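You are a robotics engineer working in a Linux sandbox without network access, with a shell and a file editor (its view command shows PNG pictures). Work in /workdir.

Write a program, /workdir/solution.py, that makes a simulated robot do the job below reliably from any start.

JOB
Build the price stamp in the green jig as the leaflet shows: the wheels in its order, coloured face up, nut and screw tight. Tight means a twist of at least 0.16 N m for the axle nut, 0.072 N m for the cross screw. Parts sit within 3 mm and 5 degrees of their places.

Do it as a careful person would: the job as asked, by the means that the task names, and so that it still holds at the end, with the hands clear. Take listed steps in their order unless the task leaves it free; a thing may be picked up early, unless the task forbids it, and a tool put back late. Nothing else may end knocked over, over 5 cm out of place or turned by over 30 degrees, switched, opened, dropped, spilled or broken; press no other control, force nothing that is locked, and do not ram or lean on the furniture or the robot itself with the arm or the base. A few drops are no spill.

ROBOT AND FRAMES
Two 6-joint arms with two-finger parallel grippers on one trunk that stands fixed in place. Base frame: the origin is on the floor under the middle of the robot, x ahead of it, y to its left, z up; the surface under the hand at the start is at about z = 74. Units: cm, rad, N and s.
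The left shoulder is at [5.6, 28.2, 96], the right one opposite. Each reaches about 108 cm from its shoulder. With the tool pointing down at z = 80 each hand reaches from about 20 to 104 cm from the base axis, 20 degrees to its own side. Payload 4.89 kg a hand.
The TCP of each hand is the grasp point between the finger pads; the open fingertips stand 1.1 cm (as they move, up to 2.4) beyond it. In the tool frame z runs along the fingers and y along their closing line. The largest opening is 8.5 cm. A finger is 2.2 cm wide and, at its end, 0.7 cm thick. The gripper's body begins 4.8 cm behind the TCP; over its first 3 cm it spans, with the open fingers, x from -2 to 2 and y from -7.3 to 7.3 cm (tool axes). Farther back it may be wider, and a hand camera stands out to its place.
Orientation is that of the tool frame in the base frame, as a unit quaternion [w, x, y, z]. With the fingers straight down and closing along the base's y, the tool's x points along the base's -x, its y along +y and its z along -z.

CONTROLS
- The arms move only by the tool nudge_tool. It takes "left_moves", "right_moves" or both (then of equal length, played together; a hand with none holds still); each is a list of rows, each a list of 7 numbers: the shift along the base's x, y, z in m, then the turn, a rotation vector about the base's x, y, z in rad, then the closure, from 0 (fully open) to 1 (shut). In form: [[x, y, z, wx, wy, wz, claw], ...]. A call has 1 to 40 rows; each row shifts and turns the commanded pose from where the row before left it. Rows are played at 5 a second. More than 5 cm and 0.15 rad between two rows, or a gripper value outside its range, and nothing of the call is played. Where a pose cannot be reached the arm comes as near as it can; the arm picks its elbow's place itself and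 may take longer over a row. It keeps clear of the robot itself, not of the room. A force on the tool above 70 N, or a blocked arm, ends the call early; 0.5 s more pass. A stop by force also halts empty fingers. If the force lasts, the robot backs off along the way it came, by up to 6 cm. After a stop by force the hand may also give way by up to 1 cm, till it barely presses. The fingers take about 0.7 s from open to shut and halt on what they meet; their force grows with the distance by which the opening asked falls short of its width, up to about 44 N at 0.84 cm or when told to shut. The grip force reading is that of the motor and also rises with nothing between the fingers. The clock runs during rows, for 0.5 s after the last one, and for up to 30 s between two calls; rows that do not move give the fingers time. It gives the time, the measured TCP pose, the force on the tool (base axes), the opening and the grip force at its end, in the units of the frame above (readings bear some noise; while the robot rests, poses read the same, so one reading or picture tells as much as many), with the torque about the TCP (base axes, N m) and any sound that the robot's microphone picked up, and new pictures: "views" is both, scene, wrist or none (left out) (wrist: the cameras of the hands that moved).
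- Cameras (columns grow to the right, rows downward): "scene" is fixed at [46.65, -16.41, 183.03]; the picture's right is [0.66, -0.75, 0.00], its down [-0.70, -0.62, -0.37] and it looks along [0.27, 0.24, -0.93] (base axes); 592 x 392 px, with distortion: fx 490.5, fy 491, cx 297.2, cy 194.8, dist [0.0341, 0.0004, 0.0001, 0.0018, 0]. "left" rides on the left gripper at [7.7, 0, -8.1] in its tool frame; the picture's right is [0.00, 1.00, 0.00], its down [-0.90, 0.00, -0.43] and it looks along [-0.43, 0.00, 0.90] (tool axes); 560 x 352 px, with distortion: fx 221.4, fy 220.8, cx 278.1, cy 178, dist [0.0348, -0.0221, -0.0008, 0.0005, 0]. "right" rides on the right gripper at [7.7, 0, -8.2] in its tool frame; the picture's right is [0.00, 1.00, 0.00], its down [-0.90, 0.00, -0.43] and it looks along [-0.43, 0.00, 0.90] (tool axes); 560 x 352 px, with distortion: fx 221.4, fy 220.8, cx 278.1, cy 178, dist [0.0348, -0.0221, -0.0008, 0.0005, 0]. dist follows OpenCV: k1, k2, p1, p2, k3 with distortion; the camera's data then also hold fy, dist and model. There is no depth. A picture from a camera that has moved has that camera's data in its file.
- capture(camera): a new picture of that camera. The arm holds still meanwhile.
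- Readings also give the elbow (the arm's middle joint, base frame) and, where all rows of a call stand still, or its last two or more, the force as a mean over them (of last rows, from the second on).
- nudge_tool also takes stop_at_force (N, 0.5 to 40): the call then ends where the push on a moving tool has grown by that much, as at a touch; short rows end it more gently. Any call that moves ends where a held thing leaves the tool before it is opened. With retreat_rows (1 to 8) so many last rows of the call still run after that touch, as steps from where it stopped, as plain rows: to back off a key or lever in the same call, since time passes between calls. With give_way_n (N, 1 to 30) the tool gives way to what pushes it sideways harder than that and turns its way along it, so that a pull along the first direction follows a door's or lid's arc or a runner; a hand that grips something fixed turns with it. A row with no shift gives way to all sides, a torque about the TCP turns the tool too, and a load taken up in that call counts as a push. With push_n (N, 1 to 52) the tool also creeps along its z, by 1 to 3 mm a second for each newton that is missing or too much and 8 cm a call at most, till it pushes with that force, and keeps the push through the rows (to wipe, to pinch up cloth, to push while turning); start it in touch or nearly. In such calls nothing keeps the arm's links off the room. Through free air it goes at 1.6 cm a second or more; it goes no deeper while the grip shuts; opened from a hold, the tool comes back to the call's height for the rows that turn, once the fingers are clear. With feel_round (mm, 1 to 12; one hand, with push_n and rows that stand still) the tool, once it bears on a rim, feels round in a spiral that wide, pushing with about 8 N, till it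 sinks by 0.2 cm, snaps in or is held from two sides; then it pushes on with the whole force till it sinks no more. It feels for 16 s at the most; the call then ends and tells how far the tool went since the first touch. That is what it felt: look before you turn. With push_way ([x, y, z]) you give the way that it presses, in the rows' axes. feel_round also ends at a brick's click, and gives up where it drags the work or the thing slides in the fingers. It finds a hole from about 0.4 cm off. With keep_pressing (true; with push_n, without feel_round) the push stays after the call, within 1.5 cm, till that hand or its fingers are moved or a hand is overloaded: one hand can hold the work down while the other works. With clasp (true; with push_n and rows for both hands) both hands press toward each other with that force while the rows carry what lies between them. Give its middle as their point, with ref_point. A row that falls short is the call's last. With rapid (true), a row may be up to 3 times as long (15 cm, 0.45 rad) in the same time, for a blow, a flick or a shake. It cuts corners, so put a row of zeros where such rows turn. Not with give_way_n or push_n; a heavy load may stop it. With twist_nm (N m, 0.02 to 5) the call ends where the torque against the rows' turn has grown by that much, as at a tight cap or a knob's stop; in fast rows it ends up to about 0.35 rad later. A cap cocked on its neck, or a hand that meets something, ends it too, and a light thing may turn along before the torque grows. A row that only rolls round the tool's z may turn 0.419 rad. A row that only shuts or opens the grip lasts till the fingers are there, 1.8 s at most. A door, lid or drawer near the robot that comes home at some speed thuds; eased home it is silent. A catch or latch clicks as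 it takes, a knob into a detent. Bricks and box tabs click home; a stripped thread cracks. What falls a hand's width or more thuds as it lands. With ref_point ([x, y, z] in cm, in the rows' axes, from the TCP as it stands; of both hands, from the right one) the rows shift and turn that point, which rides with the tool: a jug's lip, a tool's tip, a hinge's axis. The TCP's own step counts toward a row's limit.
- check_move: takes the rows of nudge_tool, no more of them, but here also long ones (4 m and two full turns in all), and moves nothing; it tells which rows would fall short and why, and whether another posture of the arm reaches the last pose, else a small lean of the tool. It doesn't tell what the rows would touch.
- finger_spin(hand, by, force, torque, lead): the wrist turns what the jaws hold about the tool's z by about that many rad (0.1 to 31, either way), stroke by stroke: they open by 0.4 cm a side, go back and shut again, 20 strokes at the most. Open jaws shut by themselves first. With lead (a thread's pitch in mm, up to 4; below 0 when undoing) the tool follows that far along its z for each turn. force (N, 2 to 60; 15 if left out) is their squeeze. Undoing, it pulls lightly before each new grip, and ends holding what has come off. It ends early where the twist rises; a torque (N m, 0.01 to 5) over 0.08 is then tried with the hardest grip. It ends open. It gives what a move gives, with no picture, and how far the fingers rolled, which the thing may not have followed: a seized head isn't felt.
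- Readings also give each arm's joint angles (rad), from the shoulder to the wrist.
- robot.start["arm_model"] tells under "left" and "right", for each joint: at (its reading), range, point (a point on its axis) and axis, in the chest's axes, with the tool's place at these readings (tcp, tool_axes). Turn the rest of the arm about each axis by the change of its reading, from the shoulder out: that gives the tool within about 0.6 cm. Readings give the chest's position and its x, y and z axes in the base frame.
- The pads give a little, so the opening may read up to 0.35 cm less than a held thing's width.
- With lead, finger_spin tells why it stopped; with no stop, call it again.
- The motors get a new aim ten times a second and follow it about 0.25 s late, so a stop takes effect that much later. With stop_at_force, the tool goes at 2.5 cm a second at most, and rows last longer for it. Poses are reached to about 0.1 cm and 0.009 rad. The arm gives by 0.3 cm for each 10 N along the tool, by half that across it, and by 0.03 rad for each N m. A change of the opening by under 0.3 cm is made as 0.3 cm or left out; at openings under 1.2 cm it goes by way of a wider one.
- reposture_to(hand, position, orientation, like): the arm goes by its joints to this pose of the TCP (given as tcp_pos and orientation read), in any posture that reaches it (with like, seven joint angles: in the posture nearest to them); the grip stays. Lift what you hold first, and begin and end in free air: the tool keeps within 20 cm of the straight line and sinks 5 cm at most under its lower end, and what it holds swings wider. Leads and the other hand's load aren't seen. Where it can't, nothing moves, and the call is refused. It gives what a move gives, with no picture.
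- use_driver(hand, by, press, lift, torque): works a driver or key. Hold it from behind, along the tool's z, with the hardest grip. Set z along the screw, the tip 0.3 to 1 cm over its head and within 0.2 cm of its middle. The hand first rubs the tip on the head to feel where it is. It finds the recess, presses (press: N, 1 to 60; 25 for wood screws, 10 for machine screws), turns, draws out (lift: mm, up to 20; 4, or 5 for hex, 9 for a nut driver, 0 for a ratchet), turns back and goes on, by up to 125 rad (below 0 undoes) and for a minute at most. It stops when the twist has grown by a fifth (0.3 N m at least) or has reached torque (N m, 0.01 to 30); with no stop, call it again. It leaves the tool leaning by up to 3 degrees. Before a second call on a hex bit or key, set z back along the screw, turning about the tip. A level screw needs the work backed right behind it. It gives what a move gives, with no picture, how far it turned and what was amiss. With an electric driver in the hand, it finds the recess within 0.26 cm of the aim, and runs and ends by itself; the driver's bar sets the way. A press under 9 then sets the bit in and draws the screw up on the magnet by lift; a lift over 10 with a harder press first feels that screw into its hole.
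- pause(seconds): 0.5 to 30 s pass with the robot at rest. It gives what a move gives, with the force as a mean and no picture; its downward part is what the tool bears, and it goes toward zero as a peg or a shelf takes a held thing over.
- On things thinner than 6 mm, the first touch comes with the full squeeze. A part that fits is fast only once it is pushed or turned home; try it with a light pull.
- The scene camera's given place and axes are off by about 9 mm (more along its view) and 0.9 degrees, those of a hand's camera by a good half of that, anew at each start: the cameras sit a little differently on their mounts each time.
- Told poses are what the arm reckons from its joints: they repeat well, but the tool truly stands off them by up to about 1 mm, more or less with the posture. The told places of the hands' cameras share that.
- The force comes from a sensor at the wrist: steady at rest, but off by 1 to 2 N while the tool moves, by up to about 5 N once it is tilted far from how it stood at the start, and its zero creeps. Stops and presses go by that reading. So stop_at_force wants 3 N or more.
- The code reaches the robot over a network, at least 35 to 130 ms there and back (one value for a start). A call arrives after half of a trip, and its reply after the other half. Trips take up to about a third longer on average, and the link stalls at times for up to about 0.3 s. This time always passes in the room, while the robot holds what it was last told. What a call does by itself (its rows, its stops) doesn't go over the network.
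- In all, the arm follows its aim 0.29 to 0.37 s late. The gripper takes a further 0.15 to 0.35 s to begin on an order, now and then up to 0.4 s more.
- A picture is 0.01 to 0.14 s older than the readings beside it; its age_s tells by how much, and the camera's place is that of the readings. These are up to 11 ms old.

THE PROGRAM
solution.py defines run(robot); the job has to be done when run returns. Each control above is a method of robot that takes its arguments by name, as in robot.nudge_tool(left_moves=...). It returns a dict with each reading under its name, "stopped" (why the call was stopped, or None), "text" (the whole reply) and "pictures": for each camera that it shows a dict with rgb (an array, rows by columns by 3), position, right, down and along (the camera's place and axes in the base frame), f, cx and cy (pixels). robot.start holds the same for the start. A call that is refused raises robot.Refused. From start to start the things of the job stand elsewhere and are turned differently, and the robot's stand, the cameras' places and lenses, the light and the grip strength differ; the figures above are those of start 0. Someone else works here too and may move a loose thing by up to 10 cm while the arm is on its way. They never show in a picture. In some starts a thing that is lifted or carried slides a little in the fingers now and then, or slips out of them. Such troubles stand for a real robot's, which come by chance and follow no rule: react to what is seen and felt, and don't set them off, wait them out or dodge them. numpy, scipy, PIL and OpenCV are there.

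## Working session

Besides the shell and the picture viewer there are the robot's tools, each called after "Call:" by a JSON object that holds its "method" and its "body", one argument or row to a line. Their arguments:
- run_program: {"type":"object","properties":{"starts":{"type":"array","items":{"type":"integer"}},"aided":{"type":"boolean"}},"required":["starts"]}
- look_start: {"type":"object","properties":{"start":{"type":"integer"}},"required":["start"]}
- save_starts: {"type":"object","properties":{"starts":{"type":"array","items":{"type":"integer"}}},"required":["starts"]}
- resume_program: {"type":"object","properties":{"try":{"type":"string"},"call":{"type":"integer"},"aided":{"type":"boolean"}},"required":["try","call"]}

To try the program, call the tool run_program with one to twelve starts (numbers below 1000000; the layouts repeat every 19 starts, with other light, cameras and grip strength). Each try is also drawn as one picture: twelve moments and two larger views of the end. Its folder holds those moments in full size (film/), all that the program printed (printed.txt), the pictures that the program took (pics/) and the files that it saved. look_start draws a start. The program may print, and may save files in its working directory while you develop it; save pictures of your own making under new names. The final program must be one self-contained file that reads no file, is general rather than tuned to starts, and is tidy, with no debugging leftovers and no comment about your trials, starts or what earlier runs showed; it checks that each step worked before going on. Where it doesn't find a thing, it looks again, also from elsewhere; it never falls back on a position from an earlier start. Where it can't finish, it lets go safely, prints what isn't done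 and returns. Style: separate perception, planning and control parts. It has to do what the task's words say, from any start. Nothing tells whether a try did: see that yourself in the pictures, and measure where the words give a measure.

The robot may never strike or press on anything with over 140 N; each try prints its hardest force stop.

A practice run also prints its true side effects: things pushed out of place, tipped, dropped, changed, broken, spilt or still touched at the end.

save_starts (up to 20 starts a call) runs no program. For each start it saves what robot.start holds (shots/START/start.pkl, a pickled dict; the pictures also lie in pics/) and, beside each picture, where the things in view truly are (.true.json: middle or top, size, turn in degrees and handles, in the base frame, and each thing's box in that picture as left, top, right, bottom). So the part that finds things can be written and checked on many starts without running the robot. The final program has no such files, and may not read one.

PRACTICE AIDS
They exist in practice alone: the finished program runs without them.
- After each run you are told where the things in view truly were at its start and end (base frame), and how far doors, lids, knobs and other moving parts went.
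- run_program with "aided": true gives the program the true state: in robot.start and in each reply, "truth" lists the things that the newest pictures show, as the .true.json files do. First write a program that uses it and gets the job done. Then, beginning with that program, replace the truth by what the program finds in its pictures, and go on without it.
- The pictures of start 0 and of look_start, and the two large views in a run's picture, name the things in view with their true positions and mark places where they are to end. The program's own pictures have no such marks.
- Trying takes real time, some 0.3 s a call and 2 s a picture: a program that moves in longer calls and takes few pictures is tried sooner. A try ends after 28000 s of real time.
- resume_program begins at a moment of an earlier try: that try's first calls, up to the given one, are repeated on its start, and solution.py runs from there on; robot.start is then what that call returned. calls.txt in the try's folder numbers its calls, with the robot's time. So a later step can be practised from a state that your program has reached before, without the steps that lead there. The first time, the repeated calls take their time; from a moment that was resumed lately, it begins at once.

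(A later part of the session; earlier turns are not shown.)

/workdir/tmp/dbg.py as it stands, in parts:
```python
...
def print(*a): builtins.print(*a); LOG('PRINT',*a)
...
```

Call:
{"method": "run_program", "body": {
  "starts": [0,1,2,3,4,5,6,7,8,9,10,11],
  "aided": true
}}

```text
start 0: the program ran to its end; ended at 1733 s after 737 calls; force stops 0; side effects: none; picture: runs/047_start0/film.png
truly, at the start (base frame, cm): axle plate middle [66.3, 1.4, 78.2], turned 71.0 degrees; handle block middle [78.2, -40.8, 76.5], turned 143.0 degrees; cover plate middle [72.3, -16.0, 75.5], turned -90.0 degrees; type wheel middle [54.4, 20.3, 74.4], turned -22.0 degrees; spacer middle [86.4, 39.2, 75.5], turned -90.0 degrees; type wheel middle [86.4, 13.9, 74.4], turned -33.0 degrees; spacer middle [86.4, 33.4, 75.5], turned -90.0 degrees; type wheel middle [64.8, 10.4, 74.4], turned -62.0 degrees; spacer middle [86.4, 27.6, 75.5], turned -90.0 degrees; type wheel middle [75.6, 25.6, 74.9], turned 166.0 degrees; spacer middle [86.4, 21.8, 75.5], turned -90.0 degrees; type wheel middle [77.1, 38.5, 74.9], turned -127.0 degrees; axle nut middle [98.8, -22.4, 74.7], turned 62.0 degrees; cross screw middle [78.6, -8.4, 74.3], turned -65.0 degrees; stubby screwdriver middle [72.3, -27.5, 76.1], turned -90.0 degrees; frame tray middle [78.8, -22.5, 75.1], turned -90.0 degrees
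truly, at the end (base frame, cm): axle plate middle [80.3, 7.8, 79.5], turned -95.0 degrees; handle block middle [62.9, -1.4, 76.5], turned -90.0 degrees; cover plate middle [72.3, -16.0, 75.5], turned -90.0 degrees; type wheel middle [54.4, 20.3, 74.4], turned -22.0 degrees; spacer middle [86.4, 39.2, 75.5], turned -90.0 degrees; type wheel middle [86.4, 13.9, 74.5], turned -33.0 degrees; spacer middle [86.4, 33.4, 75.5], turned -90.0 degrees; type wheel middle [64.9, 11.8, 74.4], turned -73.0 degrees; spacer middle [86.4, 27.6, 75.5], turned -90.0 degrees; type wheel middle [75.6, 25.6, 74.9], turned 166.0 degrees; spacer middle [86.4, 21.8, 75.5], turned -90.0 degrees; type wheel middle [77.1, 38.5, 74.9], turned -127.0 degrees; axle nut middle [98.8, -22.4, 74.7], turned 62.0 degrees; cross screw middle [78.6, -8.4, 74.3], turned -65.0 degrees; stubby screwdriver middle [72.3, -27.5, 76.1], turned -90.0 degrees; letter s block middle [72.0, -52.9, 75.7], turned -94.0 degrees
axle plate: the fingers did not shut on the part as planned; trying again
axle plate: it lies where no hand can take it; trying again
axle plate: it lies where no hand can take it; trying again
The stamp is built.

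start 1: the program ran to its end; ended at 1195 s after 511 calls; force stops 0; side effects: none; picture: runs/047_start1/film.png
truly, at the start (base frame, cm): axle plate middle [74.8, -13.3, 78.7], turned -76.0 degrees; handle block middle [54.1, 2.8, 76.5], turned -123.0 degrees; cover plate middle [69.3, -8.6, 75.5], turned -91.0 degrees; type wheel middle [84.0, 12.5, 74.4], turned 117.0 degrees; spacer middle [81.4, 44.2, 75.5], turned -90.0 degrees; type wheel middle [100.1, 37.2, 74.4], turned 114.0 degrees; spacer middle [81.4, 38.4, 75.5], turned -90.0 degrees; type wheel middle [64.8, 12.6, 74.4], turned -137.0 degrees; spacer middle [81.4, 32.6, 75.5], turned -90.0 degrees; type wheel middle [66.5, 34.4, 74.9], turned -14.0 degrees; spacer middle [81.4, 26.8, 75.5], turned -90.0 degrees; type wheel middle [80.2, 56.9, 74.4], turned -114.0 degrees; axle nut middle [80.3, -33.6, 74.7], turned -59.0 degrees; cross screw middle [59.2, -32.3, 74.3], turned 126.0 degrees; stubby screwdriver middle [69.1, -20.1, 76.1], turned -91.0 degrees; frame tray middle [75.7, -15.3, 75.1], turned -91.0 degrees
truly, at the end (base frame, cm): axle plate middle [74.8, 11.3, 79.4], turned -90.0 degrees; handle block middle [54.1, 2.8, 76.5], turned -123.0 degrees; cover plate middle [69.3, -8.6, 75.5], turned -91.0 degrees; type wheel middle [84.0, 12.5, 74.4], turned 117.0 degrees; spacer middle [81.4, 44.2, 75.5], turned -90.0 degrees; type wheel middle [100.1, 37.2, 74.4], turned 114.0 degrees; spacer middle [81.4, 38.4, 75.5], turned -90.0 degrees; type wheel middle [51.9, 26.0, 74.4], turned -90.0 degrees; spacer middle [81.4, 32.6, 75.5], turned -90.0 degrees; type wheel middle [66.5, 34.4, 74.9], turned -14.0 degrees; spacer middle [81.4, 26.8, 75.5], turned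 -90.0 degrees; type wheel middle [80.2, 56.9, 74.4], turned -114.0 degrees; axle nut middle [80.3, -33.6, 74.7], turned -59.0 degrees; cross screw middle [59.2, -32.3, 74.3], turned 126.0 degrees; letter s block middle [67.0, -47.9, 75.7], turned -94.0 degrees; stubby screwdriver middle [69.1, -20.1, 76.1], turned -91.0 degrees
FAIL axle plate no axle plate was found
The stamp is built.

start 2: the program ran to its end; ended at 1770 s after 783 calls; force stops 0; side effects: none; picture: runs/047_start2/film.png
truly, at the start (base frame, cm): axle plate middle [65.0, -15.8, 78.7], turned -78.0 degrees; handle block middle [75.6, 14.8, 76.9], turned -148.0 degrees; cover plate middle [58.8, -16.8, 75.5], turned -78.0 degrees; type wheel middle [62.5, 33.2, 74.9], turned 91.0 degrees; spacer middle [76.4, 44.2, 75.5], turned -90.0 degrees; type wheel middle [44.2, 24.1, 74.4], turned 119.0 degrees; spacer middle [76.4, 38.4, 75.5], turned -90.0 degrees; type wheel middle [51.8, 14.4, 74.4], turned -161.0 degrees; spacer middle [76.4, 32.6, 75.5], turned -90.0 degrees; type wheel middle [60.3, 16.1, 74.4], turned -137.0 degrees; spacer middle [76.4, 26.8, 75.5], turned -90.0 degrees; type wheel middle [81.8, 56.7, 74.4], turned -13.0 degrees; axle nut middle [60.9, 1.8, 74.7], turned 110.0 degrees; cross screw middle [93.0, -16.5, 74.4], turned -12.0 degrees; stubby screwdriver middle [61.1, -28.1, 76.1], turned -78.0 degrees; frame tray middle [66.5, -21.8, 75.1], turned -78.0 degrees
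truly, at the end (base frame, cm): axle plate middle [69.8, 11.2, 79.2], turned -90.0 degrees; handle block middle [50.8, 6.0, 76.5], turned -120.0 degrees; cover plate middle [58.8, -16.8, 75.5], turned -78.0 degrees; type wheel middle [62.5, 33.2, 74.9], turned 91.0 degrees; spacer middle [76.4, 44.2, 75.5], turned -90.0 degrees; type wheel middle [44.2, 24.1, 74.4], turned 119.0 degrees; spacer middle [76.4, 38.4, 75.5], turned -90.0 degrees; type wheel middle [46.5, 14.9, 74.4], turned -128.0 degrees; spacer middle [76.4, 32.6, 75.5], turned -90.0 degrees; type wheel middle [61.0, 15.1, 74.4], turned -129.0 degrees; spacer middle [76.4, 26.8, 75.5], turned -90.0 degrees; type wheel middle [81.8, 56.7, 74.4], turned -13.0 degrees; axle nut middle [61.9, -0.6, 74.7], turned 95.0 degrees; cross screw middle [93.0, -16.5, 74.4], turned -12.0 degrees; stubby screwdriver middle [61.1, -28.1, 76.1], turned -78.0 degrees; letter s block middle [62.0, -47.9, 75.7], turned -94.0 degrees
handle block: it slipped out of the fingers; trying again
handle block: it slipped out of the fingers; trying again
handle block: it slipped out of the fingers; trying again
The stamp is built.

start 3: the program ran to its end; ended at 1585 s after 656 calls; force stops 0; side effects: none; picture: runs/047_start3/film.png
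truly, at the start (base frame, cm): axle plate middle [54.9, -10.2, 78.2], turned -164.0 degrees; handle block middle [73.6, -28.7, 77.0], turned -119.0 degrees; cover plate middle [63.5, -16.6, 75.5], turned -92.0 degrees; type wheel middle [86.1, 39.3, 74.4], turned -48.0 degrees; spacer middle [73.6, 44.0, 75.5], turned -89.0 degrees; type wheel middle [74.7, 20.1, 74.4], turned -73.0 degrees; spacer middle [73.7, 38.2, 75.5], turned -89.0 degrees; type wheel middle [51.7, -1.1, 74.4], turned 88.0 degrees; spacer middle [73.8, 32.4, 75.5], turned -89.0 degrees; type wheel middle [59.8, 1.5, 74.4], turned -148.0 degrees; spacer middle [73.9, 26.6, 75.5], turned -89.0 degrees; type wheel middle [52.4, 9.5, 74.4], turned -82.0 degrees; axle nut middle [65.9, -41.8, 74.7], turned -29.0 degrees; cross screw middle [67.1, -27.8, 74.8], turned -111.0 degrees; stubby screwdriver middle [63.1, -28.1, 76.1], turned -92.0 degrees; type wheel tray middle [66.2, 35.2, 74.8], turned -89.0 degrees
truly, at the end (base frame, cm): axle plate middle [69.8, 6.2, 79.2], turned -90.0 degrees; handle block middle [42.8, 4.6, 75.4], turned -120.0 degrees; cover plate middle [63.5, -16.6, 75.5], turned -92.0 degrees; type wheel middle [86.1, 39.3, 74.4], turned -48.0 degrees; spacer middle [73.6, 44.0, 75.5], turned -89.0 degrees; type wheel middle [74.7, 20.1, 74.4], turned -73.0 degrees; spacer middle [73.7, 38.2, 75.5], turned -89.0 degrees; type wheel middle [51.7, -1.1, 74.4], turned 88.0 degrees; spacer middle [73.8, 32.4, 75.5], turned -89.0 degrees; type wheel middle [55.9, 8.4, 74.4], turned -154.0 degrees; spacer middle [73.9, 26.6, 75.5], turned -89.0 degrees; type wheel middle [51.9, 9.8, 74.4], turned -83.0 degrees; axle nut middle [65.9, -41.8, 74.7], turned -29.0 degrees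; cross screw middle [67.1, -27.8, 74.8], turned -111.0 degrees; stubby screwdriver middle [63.1, -28.1, 76.1], turned -92.0 degrees; type wheel tray middle [66.2, 35.2, 74.8], turned -89.0 degrees
handle block: it slipped out of the fingers; trying again
handle block: it slipped out of the fingers; trying again
The stamp is built.

start 4: the program ran to its end; ended at 2593 s after 1369 calls; force stops 0; side effects: none; picture: runs/047_start4/film.png
truly, at the start (base frame, cm): axle plate middle [83.4, -7.4, 78.2], turned -171.0 degrees; handle block middle [88.6, -41.4, 76.5], turned -157.0 degrees; cover plate middle [67.3, -16.0, 75.5], turned -90.0 degrees; type wheel middle [56.4, 2.5, 74.4], turned -20.0 degrees; spacer middle [81.4, 39.2, 75.5], turned -90.0 degrees; type wheel middle [60.0, 31.8, 74.4], turned -67.0 degrees; spacer middle [81.4, 33.4, 75.5], turned -90.0 degrees; type wheel middle [95.9, 39.6, 74.4], turned 175.0 degrees; spacer middle [81.4, 27.6, 75.5], turned -90.0 degrees; type wheel middle [82.8, 49.1, 74.4], turned -124.0 degrees; spacer middle [81.4, 21.8, 75.5], turned -90.0 degrees; type wheel middle [54.8, 38.3, 74.4], turned -83.0 degrees; axle nut middle [58.1, -11.2, 74.7], turned -156.0 degrees; cross screw middle [90.6, -24.9, 74.4], turned -159.0 degrees; stubby screwdriver middle [67.3, -27.5, 76.1], turned -90.0 degrees; type wheel tray middle [73.8, 30.5, 74.8], turned -90.0 degrees
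truly, at the end (base frame, cm): 
FAIL red wheel no red wheel was found
spacer: it slipped out of the fingers; trying again
spacer: it is not in its seat; trying again
spacer: it slipped out of the fingers; trying again
FAIL spacer the spacer could not be fitted
FAIL blue wheel the blue wheel could not be fitted
The stamp is built.

start 5: the program ran to its end; ended at 2010 s after 951 calls; force stops 0; side effects: none; picture: runs/047_start5/film.png
truly, at the start (base frame, cm): axle plate middle [78.4, -5.3, 78.2], turned -30.0 degrees; handle block middle [60.1, -1.1, 76.5], turned -71.0 degrees; cover plate middle [56.6, -18.8, 75.5], turned -90.0 degrees; type wheel middle [70.2, 26.5, 74.9], turned -92.0 degrees; spacer middle [77.4, 34.9, 75.5], turned -92.0 degrees; type wheel middle [71.4, 49.6, 74.4], turned -158.0 degrees; spacer middle [77.1, 29.1, 75.5], turned -92.0 degrees; type wheel middle [45.9, 17.1, 74.4], turned 89.0 degrees; spacer middle [76.9, 23.4, 75.5], turned -92.0 degrees; type wheel middle [66.0, 34.0, 74.9], turned 87.0 degrees; spacer middle [76.7, 17.6, 75.5], turned -92.0 degrees; type wheel middle [81.8, 45.8, 74.4], turned -119.0 degrees; axle nut middle [69.1, -36.9, 75.2], turned -88.0 degrees; cross screw middle [77.9, -30.0, 74.4], turned -50.0 degrees; frame tray middle [63.1, -25.3, 75.1], turned -90.0 degrees; stubby screwdriver middle [56.5, -30.3, 76.1], turned -90.0 degrees
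truly, at the end (base frame, cm): axle plate middle [69.8, 6.2, 79.2], turned -90.0 degrees; handle block middle [69.8, 1.0, 78.5], turned -92.0 degrees; cover plate middle [56.6, -18.8, 75.5], turned -90.0 degrees; type wheel middle [69.9, 8.5, 75.8], turned -75.0 degrees; spacer middle [77.6, 7.7, 74.2], turned -91.0 degrees; type wheel middle [55.5, 3.9, 76.0], turned -7.0 degrees; spacer middle [64.3, 9.4, 74.7], turned 145.0 degrees; type wheel middle [80.4, 7.4, 74.7], turned -129.0 degrees; spacer middle [69.8, 8.5, 76.5], turned 177.0 degrees; spacer middle [68.6, 12.3, 75.2], turned 173.0 degrees; axle nut middle [69.1, -36.9, 75.2], turned -88.0 degrees; cross screw middle [77.9, -30.0, 74.4], turned -50.0 degrees; stubby screwdriver middle [56.5, -30.3, 76.1], turned -90.0 degrees; frame tray middle [63.1, -25.3, 75.1], turned -90.0 degrees; letter s block middle [62.0, -52.9, 75.7], turned -94.0 degrees; type wheel tray middle [69.4, 26.6, 74.8], turned -92.0 degrees
FAIL blue wheel no blue wheel was found
spacer: the left arm was held up on its way; trying again
spacer: the fingers did not shut on the part as planned; trying again
spacer: the fingers did not shut on the part as planned; trying again
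spacer: the fingers did not shut on the part as planned; trying again
spacer: the fingers did not shut on the part as planned; trying again
spacer: the fingers did not shut on the part as planned; trying again
spacer: the fingers did not shut on the part as planned; trying again
spacer: the fingers did not shut on the part as planned; trying again
FAIL spacer the spacer could not be fitted
The stamp is built.

start 6: the program ran to its end; ended at 2558 s after 1381 calls; force stops 0; side effects: none; picture: runs/047_start6/film.png
truly, at the start (base frame, cm): axle plate middle [66.1, -22.8, 78.7], turned 76.0 degrees; handle block middle [60.0, -3.3, 76.9], turned -19.0 degrees; cover plate middle [58.6, -21.7, 75.5], turned -92.0 degrees; type wheel middle [72.5, 7.5, 74.4], turned -36.0 degrees; spacer middle [71.4, 34.2, 75.5], turned -90.0 degrees; type wheel middle [50.7, 4.5, 74.4], turned 115.0 degrees; spacer middle [71.4, 28.4, 75.5], turned -90.0 degrees; type wheel middle [91.2, 31.8, 74.4], turned 105.0 degrees; spacer middle [71.4, 22.6, 75.5], turned -90.0 degrees; type wheel middle [42.0, 8.8, 74.4], turned 120.0 degrees; spacer middle [71.4, 16.8, 75.5], turned -90.0 degrees; type wheel middle [83.5, 40.7, 74.4], turned 40.0 degrees; axle nut middle [45.7, -6.8, 74.7], turned 61.0 degrees; cross screw middle [66.5, -47.1, 74.3], turned 167.0 degrees; type wheel tray middle [63.8, 25.5, 74.8], turned -90.0 degrees; stubby screwdriver middle [58.3, -33.2, 76.1], turned -92.0 degrees
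truly, at the end (base frame, cm): axle plate middle [65.3, 8.9, 79.0], turned 98.0 degrees; handle block middle [64.5, 13.9, 77.0], turned 100.0 degrees; cover plate middle [58.6, -21.7, 75.5], turned -92.0 degrees; type wheel middle [65.4, 8.6, 77.2], turned 49.0 degrees; spacer middle [64.0, 2.6, 75.6], turned 173.0 degrees; type wheel middle [49.7, 1.5, 74.4], turned 168.0 degrees; spacer middle [65.6, 5.9, 76.0], turned 52.0 degrees; type wheel middle [91.2, 31.8, 74.4], turned 105.0 degrees; spacer middle [64.7, -0.3, 75.4], turned 121.0 degrees; type wheel middle [42.0, 8.8, 74.4], turned 120.0 degrees; spacer middle [65.0, 2.2, 75.2], turned 80.0 degrees; type wheel middle [83.5, 40.7, 74.4], turned 40.0 degrees; axle nut middle [45.6, -6.8, 74.7], turned 61.0 degrees; cross screw middle [66.5, -47.1, 74.3], turned 167.0 degrees; stubby screwdriver middle [58.3, -33.2, 76.1], turned -92.0 degrees; type wheel tray middle [63.8, 25.5, 74.8], turned -90.0 degrees
FAIL red wheel no red wheel was found
spacer: it is not in its seat; trying again
spacer: it is not in its seat; trying again
spacer: it is not in its seat; trying again
FAIL blue wheel the blue wheel could not be fitted
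FAIL spacer no spacer was found
The stamp is built.

start 7: the program ran to its end; ended at 1284 s after 654 calls; force stops 0; side effects: none; picture: runs/047_start7/film.png
truly, at the start (base frame, cm): axle plate middle [76.0, -16.6, 78.7], turned -14.0 degrees; handle block middle [57.0, -15.3, 76.9], turned -74.0 degrees; cover plate middle [62.8, -17.0, 75.5], turned -93.0 degrees; type wheel middle [72.4, 29.1, 74.9], turned 108.0 degrees; spacer middle [81.9, 36.7, 75.5], turned -85.0 degrees; type wheel middle [85.0, -0.1, 74.4], turned -97.0 degrees; spacer middle [82.4, 31.0, 75.5], turned -85.0 degrees; type wheel middle [76.5, 17.7, 74.9], turned 15.0 degrees; spacer middle [82.9, 25.2, 75.5], turned -85.0 degrees; type wheel middle [65.1, -2.2, 74.4], turned 105.0 degrees; spacer middle [83.5, 19.4, 75.5], turned -85.0 degrees; type wheel middle [65.1, 7.5, 74.4], turned -146.0 degrees; axle nut middle [75.8, -28.8, 75.2], turned -43.0 degrees; cross screw middle [61.9, -45.0, 74.3], turned 129.0 degrees; stubby screwdriver middle [62.1, -28.5, 76.1], turned -93.0 degrees; frame tray middle [68.9, -23.9, 75.1], turned -93.0 degrees
truly, at the end (base frame, cm): axle plate middle [74.8, 1.2, 79.2], turned -90.0 degrees; handle block middle [74.8, -3.9, 78.5], turned -91.0 degrees; cover plate middle [70.3, -3.3, 75.1], turned -119.0 degrees; type wheel middle [72.4, 29.1, 74.9], turned 108.0 degrees; spacer middle [81.9, 36.7, 75.5], turned -85.0 degrees; type wheel middle [83.1, 5.6, 74.4], turned -99.0 degrees; spacer middle [82.4, 31.0, 75.5], turned -85.0 degrees; type wheel middle [76.5, 17.7, 74.9], turned 15.0 degrees; spacer middle [82.9, 25.2, 75.5], turned -85.0 degrees; type wheel middle [65.1, -2.2, 74.4], turned 105.0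 degrees; spacer middle [83.5, 19.4, 75.5], turned -85.0 degrees; type wheel middle [65.1, 7.5, 74.4], turned -146.0 degrees; axle nut middle [55.2, -3.2, 75.4], turned -120.0 degrees; cross screw middle [61.9, -45.0, 74.3], turned 129.0 degrees; stubby screwdriver middle [62.1, -28.5, 76.1], turned -93.0 degrees; frame tray middle [68.9, -23.9, 75.1], turned -93.0 degrees
FAIL cover plate no cover plate was found
axle nut: it lies where no hand can take it; trying again
axle nut: it lies where no hand can take it; trying again
The stamp is built.

start 8: the program ran to its end; ended at 1563 s after 736 calls; force stops 0; side effects: none; picture: runs/047_start8/film.png
truly, at the start (base frame, cm): axle plate middle [74.5, -14.7, 78.2], turned -169.0 degrees; handle block middle [56.2, -25.8, 77.5], turned 22.0 degrees; cover plate middle [46.1, -24.0, 75.5], turned -80.0 degrees; type wheel middle [55.8, 0.8, 74.4], turned -51.0 degrees; spacer middle [61.2, 33.2, 75.5], turned -90.0 degrees; type wheel middle [68.7, 38.0, 74.4], turned 41.0 degrees; spacer middle [61.2, 27.4, 75.5], turned -90.0 degrees; type wheel middle [45.6, 4.1, 74.4], turned -48.0 degrees; spacer middle [61.1, 21.6, 75.5], turned -90.0 degrees; type wheel middle [45.7, 21.7, 74.9], turned 29.0 degrees; spacer middle [61.1, 15.8, 75.5], turned -90.0 degrees; type wheel middle [73.7, -1.7, 74.4], turned 87.0 degrees; axle nut middle [52.3, -5.6, 74.7], turned -129.0 degrees; cross screw middle [60.5, -20.3, 74.8], turned -85.0 degrees; frame tray middle [53.7, -29.3, 75.1], turned -80.0 degrees; stubby screwdriver middle [48.1, -35.3, 76.1], turned -80.0 degrees
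truly, at the end (base frame, cm): axle plate middle [64.8, 1.2, 79.2], turned -90.0 degrees; handle block middle [65.0, -3.9, 78.5], turned -86.0 degrees; cover plate middle [59.9, -11.6, 74.8], turned -3.0 degrees; type wheel middle [55.8, 0.8, 74.4], turned -51.0 degrees; spacer middle [61.2, 33.2, 75.5], turned -90.0 degrees; type wheel middle [68.7, 38.0, 74.4], turned 41.0 degrees; spacer middle [61.2, 27.4, 75.5], turned -90.0 degrees; type wheel middle [45.6, 4.1, 74.4], turned -48.0 degrees; spacer middle [61.1, 21.6, 75.5], turned -90.0 degrees; type wheel middle [45.7, 21.7, 74.9], turned 29.0 degrees; spacer middle [60.8, 14.9, 75.8], turned -7.0 degrees; type wheel middle [73.7, -1.7, 74.4], turned 87.0 degrees; axle nut middle [64.9, -1.5, 82.3], turned -123.0 degrees; cross screw middle [60.5, -20.3, 74.8], turned -85.0 degrees; stubby screwdriver middle [48.1, -35.3, 76.1], turned -80.0 degrees; frame tray middle [53.7, -29.3, 75.1], turned -80.0 degrees
FAIL cover plate no cover plate was found
FAIL axle nut no axle nut was found
The stamp is built.

start 9: the program ran to its end; ended at 1256 s after 588 calls; force stops 0; side effects: none; picture: runs/047_start9/film.png
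truly, at the start (base frame, cm): axle plate middle [83.9, -8.2, 78.2], turned 59.0 degrees; handle block middle [82.4, 4.0, 76.5], turned -121.0 degrees; cover plate middle [67.3, -21.0, 75.5], turned -90.0 degrees; type wheel middle [74.3, 20.4, 74.9], turned 97.0 degrees; spacer middle [81.4, 34.2, 75.5], turned -90.0 degrees; type wheel middle [52.4, 30.1, 74.4], turned -61.0 degrees; spacer middle [81.4, 28.4, 75.5], turned -90.0 degrees; type wheel middle [62.6, -9.5, 74.4], turned -109.0 degrees; spacer middle [81.4, 22.6, 75.5], turned -90.0 degrees; type wheel middle [58.0, 5.0, 74.4], turned -134.0 degrees; spacer middle [81.4, 16.8, 75.5], turned -90.0 degrees; type wheel middle [76.4, 45.8, 74.4], turned 40.0 degrees; axle nut middle [94.5, -41.4, 74.7], turned 101.0 degrees; cross screw middle [87.4, -15.3, 74.4], turned 75.0 degrees; stubby screwdriver middle [67.3, -32.5, 76.1], turned -90.0 degrees; type wheel tray middle [73.8, 25.5, 74.8], turned -90.0 degrees
truly, at the end (base frame, cm): axle plate middle [74.8, 1.2, 79.2], turned -89.0 degrees; handle block middle [75.1, -4.0, 78.5], turned -86.0 degrees; cover plate middle [85.1, 5.4, 77.8], turned -52.0 degrees; type wheel middle [74.3, 20.4, 74.9], turned 97.0 degrees; spacer middle [81.4, 34.2, 75.5], turned -90.0 degrees; type wheel middle [52.4, 30.1, 74.4], turned -61.0 degrees; spacer middle [81.4, 28.4, 75.5], turned -90.0 degrees; type wheel middle [62.6, -9.5, 74.4], turned -109.0 degrees; spacer middle [81.4, 22.6, 75.5], turned -90.0 degrees; type wheel middle [58.0, 5.0, 74.4], turned -134.0 degrees; spacer middle [81.4, 16.8, 75.5], turned -90.0 degrees; type wheel middle [76.4, 45.8, 74.4], turned 40.0 degrees; axle nut middle [72.3, -4.7, 75.7], turned 122.0 degrees; cross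 screw middle [87.4, -15.3, 74.4], turned 75.0 degrees; stubby screwdriver middle [67.3, -32.5, 76.1], turned -90.0 degrees; frame tray middle [73.8, -27.5, 75.1], turned -90.0 degrees
axle plate: it has shifted in the fingers; trying again
cover plate: the right arm was held up on its way; trying again
cover plate: the right arm was held up on its way; trying again
cover plate: the right arm was held up on its way; trying again
FAIL cover plate no cover plate was found
axle nut: the right arm was held up on its way; trying again
axle nut: the right arm was held up on its way; trying again
axle nut: the right arm was held up on its way; trying again
axle nut: the right arm was held up on its way; trying again
axle nut: the right arm was held up on its way; trying again
axle nut: the right arm was held up on its way; trying again
axle nut: the right arm was held up on its way; trying again
axle nut: the right arm was held up on its way; trying again
axle nut: the right arm was held up on its way; trying again
axle nut: the right arm was held up on its way; trying again
axle nut: the right arm was held up on its way; trying again
axle nut: the right arm was held up on its way; trying again
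FAIL axle nut the axle nut could not be fitted
The stamp is built.

start 10: the program ran to its end; ended at 1083 s after 563 calls; force stops 0; side effects: none; picture: runs/047_start10/film.png
truly, at the start (base frame, cm): axle plate middle [47.9, 4.4, 78.2], turned -94.0 degrees; handle block middle [44.6, -15.6, 76.9], turned -11.0 degrees; cover plate middle [52.3, -15.6, 75.5], turned -80.0 degrees; type wheel middle [55.1, 13.8, 74.4], turned -114.0 degrees; spacer middle [65.1, 43.6, 75.5], turned -111.0 degrees; type wheel middle [45.5, 30.5, 74.9], turned 114.0 degrees; spacer middle [63.1, 38.1, 75.5], turned -111.0 degrees; type wheel middle [52.4, 47.7, 74.9], turned 151.0 degrees; spacer middle [61.0, 32.7, 75.5], turned -111.0 degrees; type wheel middle [56.5, 2.5, 74.4], turned 137.0 degrees; spacer middle [59.0, 27.3, 75.5], turned -111.0 degrees; type wheel middle [54.8, 37.3, 74.9], turned 84.0 degrees; axle nut middle [81.9, -25.2, 74.7], turned 148.0 degrees; cross screw middle [57.0, -19.3, 74.8], turned -168.0 degrees; stubby screwdriver middle [54.3, -26.9, 76.1], turned -80.0 degrees; frame tray middle [59.9, -20.9, 75.1], turned -80.0 degrees
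truly, at the end (base frame, cm): axle plate middle [64.8, 11.2, 79.2], turned -90.0 degrees; handle block middle [64.9, 6.0, 78.5], turned -88.0 degrees; cover plate middle [52.3, -15.6, 75.5], turned -80.0 degrees; type wheel middle [55.1, 13.8, 74.4], turned -114.0 degrees; spacer middle [65.1, 43.6, 75.5], turned -111.0 degrees; type wheel middle [45.5, 30.5, 74.9], turned 114.0 degrees; spacer middle [63.1, 38.1, 75.5], turned -111.0 degrees; type wheel middle [52.4, 47.7, 74.9], turned 151.0 degrees; spacer middle [61.0, 32.7, 75.5], turned -111.0 degrees; type wheel middle [54.5, 3.8, 74.4], turned 147.0 degrees; spacer middle [59.0, 27.3, 75.5], turned -111.0 degrees; type wheel middle [54.8, 37.3, 74.9], turned 84.0 degrees; axle nut middle [81.9, -25.2, 74.7], turned 148.0 degrees; cross screw middle [62.4, 0.5, 75.3], turned -172.0 degrees; type wheel tray middle [54.9, 38.1, 74.8], turned -111.0 degrees; letter s block middle [57.0, -47.9, 75.7], turned -94.0 degrees
screwdriver: it is no longer where it was seen; trying again
screwdriver: it is no longer where it was seen; trying again
screwdriver: it is no longer where it was seen; trying again
screwdriver: it is no longer where it was seen; trying again
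screwdriver: it is no longer where it was seen; trying again
screwdriver: it is no longer where it was seen; trying again
screwdriver: it is no longer where it was seen; trying again
screwdriver: it is no longer where it was seen; trying again
screwdriver: it is no longer where it was seen; trying again
screwdriver: it is no longer where it was seen; trying again
screwdriver: it is no longer where it was seen; trying again
screwdriver: it is no longer where it was seen; trying again
screwdriver: it is no longer where it was seen; trying again
screwdriver: it is no longer where it was seen; trying again
FAIL screwdriver the screwdriver could not be fitted
FAIL cross screw no cross screw was found
The stamp is built.

start 11: the program ran to its end; ended at 1654 s after 722 calls; force stops 0; side effects: none; picture: runs/047_start11/film.png
truly, at the start (base frame, cm): axle plate middle [50.7, 3.7, 78.2], turned -177.0 degrees; handle block middle [76.9, 13.8, 76.8], turned 129.0 degrees; cover plate middle [53.2, -9.4, 75.5], turned -86.0 degrees; type wheel middle [61.8, 61.0, 74.4], turned 57.0 degrees; spacer middle [75.2, 49.7, 75.5], turned -89.0 degrees; type wheel middle [59.6, 20.5, 74.4], turned 173.0 degrees; spacer middle [75.3, 43.9, 75.5], turned -89.0 degrees; type wheel middle [67.5, 40.7, 74.9], turned 166.0 degrees; spacer middle [75.5, 38.1, 75.5], turned -89.0 degrees; type wheel middle [48.2, 15.8, 74.4], turned 123.0 degrees; spacer middle [75.6, 32.3, 75.5], turned -89.0 degrees; type wheel middle [96.1, 47.0, 74.4], turned -153.0 degrees; axle nut middle [65.4, 2.8, 74.7], turned 153.0 degrees; cross screw middle [69.9, -23.9, 74.8], turned -48.0 degrees; frame tray middle [60.1, -15.5, 75.1], turned -86.0 degrees; stubby screwdriver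 middle [53.9, -20.9, 76.1], turned -86.0 degrees
truly, at the end (base frame, cm): axle plate middle [69.8, 16.2, 79.2], turned -89.0 degrees; handle block middle [70.1, 11.0, 78.5], turned -86.0 degrees; cover plate middle [53.2, -9.4, 75.5], turned -86.0 degrees; type wheel middle [61.8, 61.0, 74.4], turned 57.0 degrees; spacer middle [75.2, 49.7, 75.5], turned -89.0 degrees; type wheel middle [59.6, 20.5, 74.4], turned 173.0 degrees; spacer middle [75.3, 43.9, 75.5], turned -89.0 degrees; type wheel middle [67.5, 40.7, 74.9], turned 166.0 degrees; spacer middle [75.5, 38.1, 75.5], turned -89.0 degrees; type wheel middle [48.0, 16.1, 74.4], turned 124.0 degrees; spacer middle [75.6, 32.3, 75.5], turned -89.0 degrees; type wheel middle [96.1, 47.0, 74.4], turned -153.0 degrees; axle nut middle [65.0, -0.4, 74.7], turned 146.0 degrees; cross screw middle [56.7, 12.5, 74.3], turned 26.0 degrees; letter s block middle [62.0, -42.9, 75.7], turned -94.0 degrees; letter y block middle [62.0, -48.3, 75.7], turned -90.0 degrees
cross screw: it slipped out of the fingers; trying again
cross screw: it slipped out of the fingers; trying again
cross screw: it slipped out of the fingers; trying again
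cross screw: it lies where no hand can take it; trying again
cross screw: it slipped out of the fingers; trying again
The stamp is built.
```

```bash
cd /workdir; cat > tmp/dl.sh <<'E'
#!/bin/bash
# dl.sh RUN: one line per drop
python3 - "$@" <<'P'
import sys,re,glob
for run in sys.argv[1:]:
    L=open(glob.glob('/workdir/runs/%s/log.txt'%run)[0]).read().split('\n')
    idx=[i for i,l in enumerate(L) if ' DROP ' in l]+[len(L)]
    print('==',run)
    for a,b in zip(idx,idx[1:]):
        seg=L[a:b]
        end=next((i for i,l in enumerate(seg) if 'DONE' in l or 'FAIL' in l),len(seg)); res='FAIL' if end<len(seg) and 'FAIL' in seg[end] else 'ok'
        seg=seg[:end]
        seen=[l for l in seg if ' seen ' in l and 'PRINT' not in l]
        first=re.sub(r' +',' ',re.sub(r'.*seen [a-z ]*\d |z \[.*?\]|true [a-z ]*','',seen[0])) if seen else ''
        print(re.sub(r' +',' ',seg[0].split('#')[1]).replace('DROP ',''),res,'n%d g%d p%d'%(len(seen),sum(' grasp ' in l for l in seg),sum('PRINT' in l for l in seg)),first)
P
E
chmod +x tmp/dl.sh; tmp/dl.sh 047_start{0,1,2,3,4,5,6,7,8,9,10,11} | cut -c1-170
```

```text
== 047_start0
96 axle plate hover [ 2.29 -0.05 8.06] ok n1 g1 p0 [80.04 8.89 75.18] y-90.7 l0.0 s0.84 [105, 107] | [80.0, 6.6, 79.5] y-91.0 l0
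119 axle plate [11.08 -3.82 15.21] ok n16 g3 p1 [ 72.26 -13.72 75.25] y-90.0 l0.0 s0.52 [129, 131] | [72.3, -16.0, 75.5] y-90.0 l0
242 axle plate [ 8.44 1.75 15.23] ok n15 g3 p2 [ 72.27 -13.72 75.25] y-90.0 l0.0 s0.52 [252, 254] | [72.3, -16.0, 75.5] y-90.0 l0
359 axle plate hover [2.32 0. 8.01] ok n1 g1 p0 [79.98 8.76 75.18] y-90.2 l0.0 s0.79 [368, 370] | [79.9, 6.4, 79.5] y-90.0 l0
382 axle plate [ 3.48 1.54 15.27] ok n8 g2 p0 [74.85 -5.68 76.14] y-0.1 l94.6 s0.36 [391, 393] | [78.6, -8.4, 74.3] y-65.0 l80
483 handle block [10.18 -4.04 14. ] ok n3 g2 p0 [ 69.4 -12.92 76.46] y50.1 l90.0 s0.92 [492, 494] | [69.1, -8.5, 76.0] y50.0 l90
531 handle block [-5.83 -6.2 14.04] ok n5 g3 p0 [69.67 12.03 76.38] y-92.7 l89.9 s0.90 [539, 541] | [66.5, 9.1, 75.9] y-93.0 l90
612 handle block [ 2.22 -4.28 14.03] ok n4 g2 p0 [56.45 13.94 75.64] y138.8 l93.4 s0.14 [621, 623] | [54.4, 20.3, 74.4] y-22.0 l0
670 handle block hover [7.38 0.04 7.8 ] ok n1 g1 p0 [79.84 2.63 75.52] y-89.0 l10.0 s0.88 [679, 681] | [79.8, -1.0, 78.0] y-89.0 l10
694 handle block hover [7.39 0.1 7.8 ] ok n4 g1 p0 [79.45 4.57 75.55] y-88.2 l5.0 s0.47 [703, 705] | [79.8, 1.0, 78.5] y-89.0 l7
== 047_start1
94 axle plate [ 8.69 -4.22 15.24] ok n1 g1 p0 [68.08 10. 74. ] y-81.1 l0.0 s0.76 [103, 105] | [68.4, 7.7, 78.2] y-81.0 l0
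114 axle plate [ 9.4 -4.31 15.23] ok n12 g3 p0 [69.37 -6.32 75.2 ] y-91.2 l0.0 s0.52 [123, 125] | [69.3, -8.6, 75.5] y-91.0 l0
222 axle plate hover [ 2.19 -0.03 7.91] ok n1 g1 p0 [74.63 14.02 75.18] y-90.4 l0.0 s0.77 [231, 233] | [74.6, 11.6, 79.5] y-90.0 l0
246 axle plate hover [2.34 0.03 7.96] ok n1 g1 p0 [76.37 14.07 75.18] y-102.4 l0.0 s0.81 [255, 257] | [75.8, 11.8, 79.5] y-103.0 l0
270 axle plate hover [2.24 0.03 7.87] FAIL n38 g0 p0 [74.87 13.74 74. ] y-89.8 l0.0 s0.43 [279, 281] | [74.8, 11.3, 79.4] y-90.0 l3
== 047_start2
168 handle block hover [7.35 0.07 7.79] ok n1 g1 p0 [70.24 6.3 75.32] y-90.2 l11.7 s0.76 [177, 179] | [70.2, 2.5, 77.7] y-90.0 l12
191 handle block [-6.34 -3.52 14.09] ok n3 g2 p0 [61.97 17.78 76.34] y-50.5 l90.1 s0.67 [200, 202] | [61.6, 13.4, 75.9] y-50.0 l90
240 handle block [ 4.25 1.51 13.93] ok n18 g7 p3 [81.19 8.47 76.56] y-127.9 l92.1 s0.48 [249, 251] | [81.5, 4.0, 76.4] y-125.0 l129
477 handle block [ 5.88 -4.37 14.01] ok n4 g2 p0 [ 59.47 -18.79 74.47] y-73.4 l15.4 s0.04 [486, 488] | [61.1, -28.1, 76.1] y-78.0 l0
533 handle block hover [7.32 0.01 7.85] ok n6 g3 p0 [ 62.86 -29.94 75.92] y92.0 l95.4 s0.30 [542, 544] | [61.1, -28.1, 76.1] y-78.0 l0
614 handle block [-1.04 -3.64 14.04] ok n3 g2 p0 [46.04 18.71 75.3 ] y-69.8 l89.9 s0.65 [622, 624] | [50.0, 16.7, 75.4] y-70.0 l90
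660 handle block [ 8.74 -6.22 14. ] ok n5 g2 p0 [ 62.15 -30.35 75.51] y80.3 l93.3 s0.30 [672, 674] | [61.1, -28.1, 76.1] y-78.0 l0
720 handle block hover [ 7.47 -0.01 7.76] ok n3 g1 p0 [ 62.2 -30.66 75.2 ] y79.8 l91.6 s0.30 [730, 732] | [61.1, -28.1, 76.1] y-78.0 l0
== 047_start3
124 handle block [11.85 -1.31 14.02] ok n4 g2 p0 [ 63.92 -29.25 80.42] y89.6 l160.9 s0.27 [133, 135] | [63.1, -28.1, 76.1] y-92.0 l0
182 handle block hover [ 7.38 -0.01 7.87] ok n1 g1 p0 [69.49 1.42 75.21] y-78.7 l11.3 s0.70 [191, 193] | [70.2, -2.2, 77.7] y-78.0 l12
204 handle block [-0.68 3.73 14.14] ok n5 g3 p0 [84. 2.27 80.35] y-92.4 l162.4 s0.79 [213, 215] | [84.0, 0.2, 76.5] y-92.0 l162
285 handle block [-4.25 -1.77 14.1 ] ok n3 g2 p0 [77.72 11.62 75.38] y157.2 l83.5 s0.63 [294, 296] | [73.7, 10.0, 76.3] y157.0 l95
336 handle block [12.8 -3.2 14. ] ok n7 g4 p1 [75.98 1.4 75.15] y-114.4 l88.2 s0.76 [345, 347] | [77.5, -2.8, 75.4] y-114.0 l90
439 handle block [-2.44 2.09 14.01] ok n7 g4 p1 [74.44 7. 76.23] y-14.6 l91.4 s0.57 [448, 450] | [78.3, 9.2, 75.8] y-15.0 l88
547 handle block [-1.49 1.29 14.04] ok n5 g3 p0 [71.24 17.46 75.37] y30.2 l80.0 s0.67 [556, 558] | [75.6, 16.4, 75.7] y30.0 l80
623 handle block [11.16 -6.25 14.07] ok n2 g1 p0 [62.19 -3.55 76.56] y-70.9 l90.2 s0.74 [632, 634] | [66.2, -5.5, 76.0] y-71.0 l90
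== 047_start4
153 red wheel [ 3.29 2.19 11.47] ok n1 g1 p0 [87.77 4.26 74. ] y2.4 l0.0 s0.67 [162, 164] | [87.7, 4.3, 74.4] y-106.0 l0
175 red wheel [ 2.58 3.52 11.51] FAIL n10 g0 p0 [71.23 4.56 83.86] y-54.9 l89.2 s0.41 [184, 186] | [74.8, 6.2, 79.2] y-90.0 l0
319 spacer [ 8.93 -4.62 11.49] ok n1 g1 p0 [62.16 -5.56 74. ] y43.1 l0.0 s0.89 [328, 330] | [62.1, -5.5, 74.2] y-13.0 l0
343 spacer [-4.82 1.46 11.12] ok n1 g1 p0 [76.37 15.84 74. ] y20.3 l0.0 s0.89 [352, 354] | [76.3, 15.8, 74.2] y-16.0 l0
364 spacer [-6.25 0.46 11.17] FAIL n7 g13 p3 [81.48 39.24 75.3 ] y22.9 l0.0 s0.88 [373, 375] | [81.4, 39.2, 75.5] y-90.0 l0
806 blue wheel [ 0.32 0.51 11.5 ] ok n1 g1 p0 [84.05 6.75 74. ] y24.1 l0.0 s0.91 [815, 817] | [83.9, 6.7, 74.4] y-83.0 l0
830 blue wheel [-1.2 -1.01 11.44] FAIL n10 g14 p0 [75.7 16.01 75.43] y-52.5 l162.5 s0.94 [839, 841] | [75.6, 16.1, 75.0] y52.0 l163
1286 spacer [ 2.46 -3.81 11.52] ok n3 g3 p0 [61.6 1.64 74. ] y20.8 l0.0 s0.84 [1295, 1297] | [61.5, 1.7, 74.2] y71.0 l0
1338 spacer [ 7.13 1.84 11.13] ok n1 g1 p0 [81.26 0.66 74. ] y5.7 l0.0 s0.87 [1347, 1349] | [81.2, 0.7, 74.2] y97.0 l180
== 047_start5
154 red wheel [ 7.92 -3.96 11.42] ok n7 g3 p0 [ 56.55 -27.38 76.19] y86.7 l161.0 s0.46 [164, 166] | [56.5, -30.3, 76.1] y-90.0 l0
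237 red wheel [ 1.83 1.13 11.46] ok n1 g1 p0 [81.16 -0.92 74. ] y15.9 l0.0 s0.97 [246, 248] | [81.1, -0.9, 74.4] y-164.0 l0
261 red wheel [ 4.02 -2.62 11.43] ok n5 g3 p0 [59.26 4.12 74.79] y83.8 l179.6 s0.98 [270, 272] | [59.2, 4.1, 74.4] y-96.0 l180
404 spacer [-1.65 -1.66 11.48] ok n1 g1 p0 [77.35 34.92 75.3 ] y16.4 l0.0 s0.86 [413, 415] | [77.4, 34.9, 75.5] y-92.0 l0
428 spacer [15.26 -2.26 11.58] ok n1 g1 p0 [73.56 -8.76 74. ] y4.0 l0.0 s0.92 [437, 439] | [73.6, -8.7, 74.2] y-16.0 l180
449 spacer hover [ 3.01 0.14 10.23] ok n1 g1 p0 [76.89 23.31 75.3 ] y16.3 l0.0 s0.87 [458, 460] | [76.9, 23.4, 75.5] y-92.0 l0
506 blue wheel hover [ 2.97 0.18 10.48] ok n6 g2 p0 [77.23 17.52 75.9 ] y-52.9 l91.8 s0.35 [515, 517] | [76.7, 17.6, 75.5] y-92.0 l0
571 blue wheel hover [ 3.02 0.11 10.48] FAIL n12 g0 p0 [73.95 3.47 75.57] y-173.6 l84.7 s0.14 [580, 582] | [69.9, 1.1, 78.5] y-90.0 l0
725 spacer [-3.86 -1.26 11.52] FAIL n15 g14 p8 [66.11 9.92 74.96] y22.8 l0.0 s0.85 [734, 736] | [66.1, 9.9, 75.3] y156.0 l10
== 047_start6
175 red wheel hover [ 2.9 0.1 10.56] FAIL n5 g0 p0 [ 54.4 -37.84 75.3 ] y-125.0 l163.5 s0.20 [234, 236] | [58.3, -33.2, 76.1] y-92.0 l0
293 spacer [10.37 -5.3 11.56] ok n1 g1 p0 [71.33 28.37 75.3 ] y17.5 l0.0 s0.86 [302, 304] | [71.4, 28.4, 75.5] y-90.0 l0
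317 spacer [13.44 2.15 11.54] ok n1 g1 p0 [67.52 -9.88 75.18] y-61.7 l0.0 s0.85 [325, 327] | [67.5, -9.9, 75.4] y150.0 l7
340 spacer [ 7.23 -0.99 11.27] ok n4 g7 p3 [ 44.96 -14.48 74. ] y3.7 l0.0 s0.78 [349, 351] | [44.9, -14.5, 74.2] y-23.0 l180
928 blue wheel [-0.99 -3.04 11.51] ok n1 g1 p0 [59.26 3.89 74.5 ] y18.5 l0.0 s0.58 [937, 939] | [59.4, 3.9, 75.1] y22.0 l19
950 blue wheel [ 9.83 -4.15 11.47] FAIL n10 g14 p0 [50.15 -6.75 74.78] y63.5 l179.9 s0.94 [959, 961] | [50.2, -6.7, 74.4] y-153.0 l180
== 047_start7
154 cover plate [ 5.03 -5.39 11.25] FAIL n20 g0 p0 [71.45 -1.28 74.95] y-121.0 l0.0 s0.52 [163, 165] | [70.3, -3.3, 75.1] y-119.0 l163
334 axle nut hover [-0.09 3.07 10.75] ok n1 g1 p0 [87.13 3.69 74. ] y38.2 l0.0 s0.67 [344, 346] | [87.2, 3.6, 74.7] y-86.0 l0
358 axle nut [16.39 -0.81 11.69] ok n1 g1 p0 [ 73.88 -12.97 74.5 ] y57.8 l0.0 s0.82 [366, 368] | [73.9, -12.9, 75.2] y-126.0 l3
378 axle nut hover [-0.05 2.98 10.73] ok n24 g2 p2 [89.84 3.71 74.32] y-159.8 l50.6 s0.59 [388, 391] | [89.0, 3.5, 75.0] y145.0 l29
621 axle nut [-3. -2.54 11.66] ok n2 g1 p0 [71.28 18.12 75.74] y36.8 l179.7 s0.89 [630, 632] | [71.3, 18.1, 75.2] y10.0 l180
== 047_start8
178 cover plate hover [ 2.22 -3.49 10.41] ok n2 g2 p0 [51.9 3.69 74. ] y-99.0 l0.0 s0.89 [187, 189] | [51.6, 1.4, 74.2] y-99.0 l180
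220 cover plate [11.9 -1.27 11.18] FAIL n35 g0 p0 [ 57.58 -11.52 74.5 ] y-3.4 l0.0 s0.61 [229, 231] | [59.9, -11.6, 74.8] y-3.0 l22
462 axle nut [-3.48 -3.04 11.68] ok n2 g2 p0 [63.16 13.21 74.5 ] y27.9 l0.0 s0.81 [472, 474] | [63.3, 13.1, 75.3] y158.0 l5
504 axle nut [ 4.55 0.17 11.74] FAIL n36 g0 p0 [74.98 -2.33 74.61] y152.3 l88.4 s0.43 [513, 515] | [73.7, -1.7, 74.4] y87.0 l0
== 047_start9
179 cover plate [ 0.24 -0.33 11.35] ok n1 g1 p0 [62.44 7.46 74. ] y-49.9 l0.0 s0.79 [188, 190] | [64.0, 5.7, 74.2] y-50.0 l180
200 cover plate [-0.35 0.94 11.23] FAIL n24 g4 p3 [71.92 -4.12 74.5 ] y-89.6 l0.0 s0.74 [209, 211] | [74.8, -4.0, 78.5] y-89.0 l0
434 axle nut [ 8.13 -2.5 11.7 ] FAIL n14 g14 p12 [72.33 -4.64 74.95] y20.7 l0.0 s0.85 [443, 445] | [72.3, -4.7, 75.7] y122.0 l0
== 047_start10
168 screwdriver [11.82 -5.85 12.74] ok n2 g2 p0 [58.88 0.97 74. ] y90.4 l1.3 s0.64 [177, 179] | [59.2, 1.0, 75.4] y-82.0 l78
215 screwdriver [13.36 -5.55 12.69] ok n1 g1 p0 [59.24 -3.44 74. ] y135.2 l0.4 s0.74 [224, 226] | [59.3, -3.4, 75.6] y-44.0 l0
239 screwdriver [11.57 -2.26 12.69] FAIL n14 g14 p14 [60.54 -8.07 74. ] y109.0 l0.4 s0.58 [248, 250] | [60.3, -8.3, 76.1] y-76.0 l159
480 cross screw [ 8.43 -2.24 11.47] FAIL n0 g0 p0 
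== 047_start11
152 screwdriver [ 1.76 3.88 12.68] ok n1 g1 p0 [79.85 1.58 74. ] y52.6 l0.2 s0.61 [160, 162] | [79.5, 1.8, 75.4] y-132.0 l100
176 screwdriver [12.97 -3.65 12.7 ] ok n1 g1 p0 [46.91 10.14 74. ] y50.4 l0.4 s0.67 [186, 188] | [47.2, 9.9, 75.4] y-123.0 l78
202 screwdriver [ 0.65 -3.26 12.64] ok n2 g2 p0 [66.25 8.4 75.18] y87.8 l0.8 s0.58 [210, 212] | [66.6, 8.4, 76.4] y-84.0 l78
381 cross screw [ 7.67 -2.66 11.53] ok n5 g3 p1 [66.83 10.84 75.93] y-171.7 l99.3 s0.72 [389, 391] | [67.2, 10.9, 75.9] y73.0 l180
452 cross screw [15.33 1.92 11.37] ok n1 g1 p0 [71.75 2.97 74. ] y91.0 l0.0 s0.71 [462, 465] | [71.8, 3.1, 74.3] y-146.0 l80
478 cross screw [-1.9 -6.28 11.43] ok n8 g7 p1 [64.55 19.54 74. ] y150.0 l0.0 s0.67 [487, 489] | [64.5, 19.6, 74.3] y-123.0 l80
615 cross screw [ 8.78 -3.5 11.46] ok n2 g2 p0 [62.51 13.01 74. ] y102.0 l0.0 s0.68 [623, 626] | [62.6, 12.9, 74.3] y179.0 l80
665 cross screw [-3.02 -0.66 11.45] ok n3 g2 p1 [69.45 26.7 74.86] y115.2 l98.8 s0.66 [673, 676] | [69.6, 26.4, 74.9] y-30.0 l180
```

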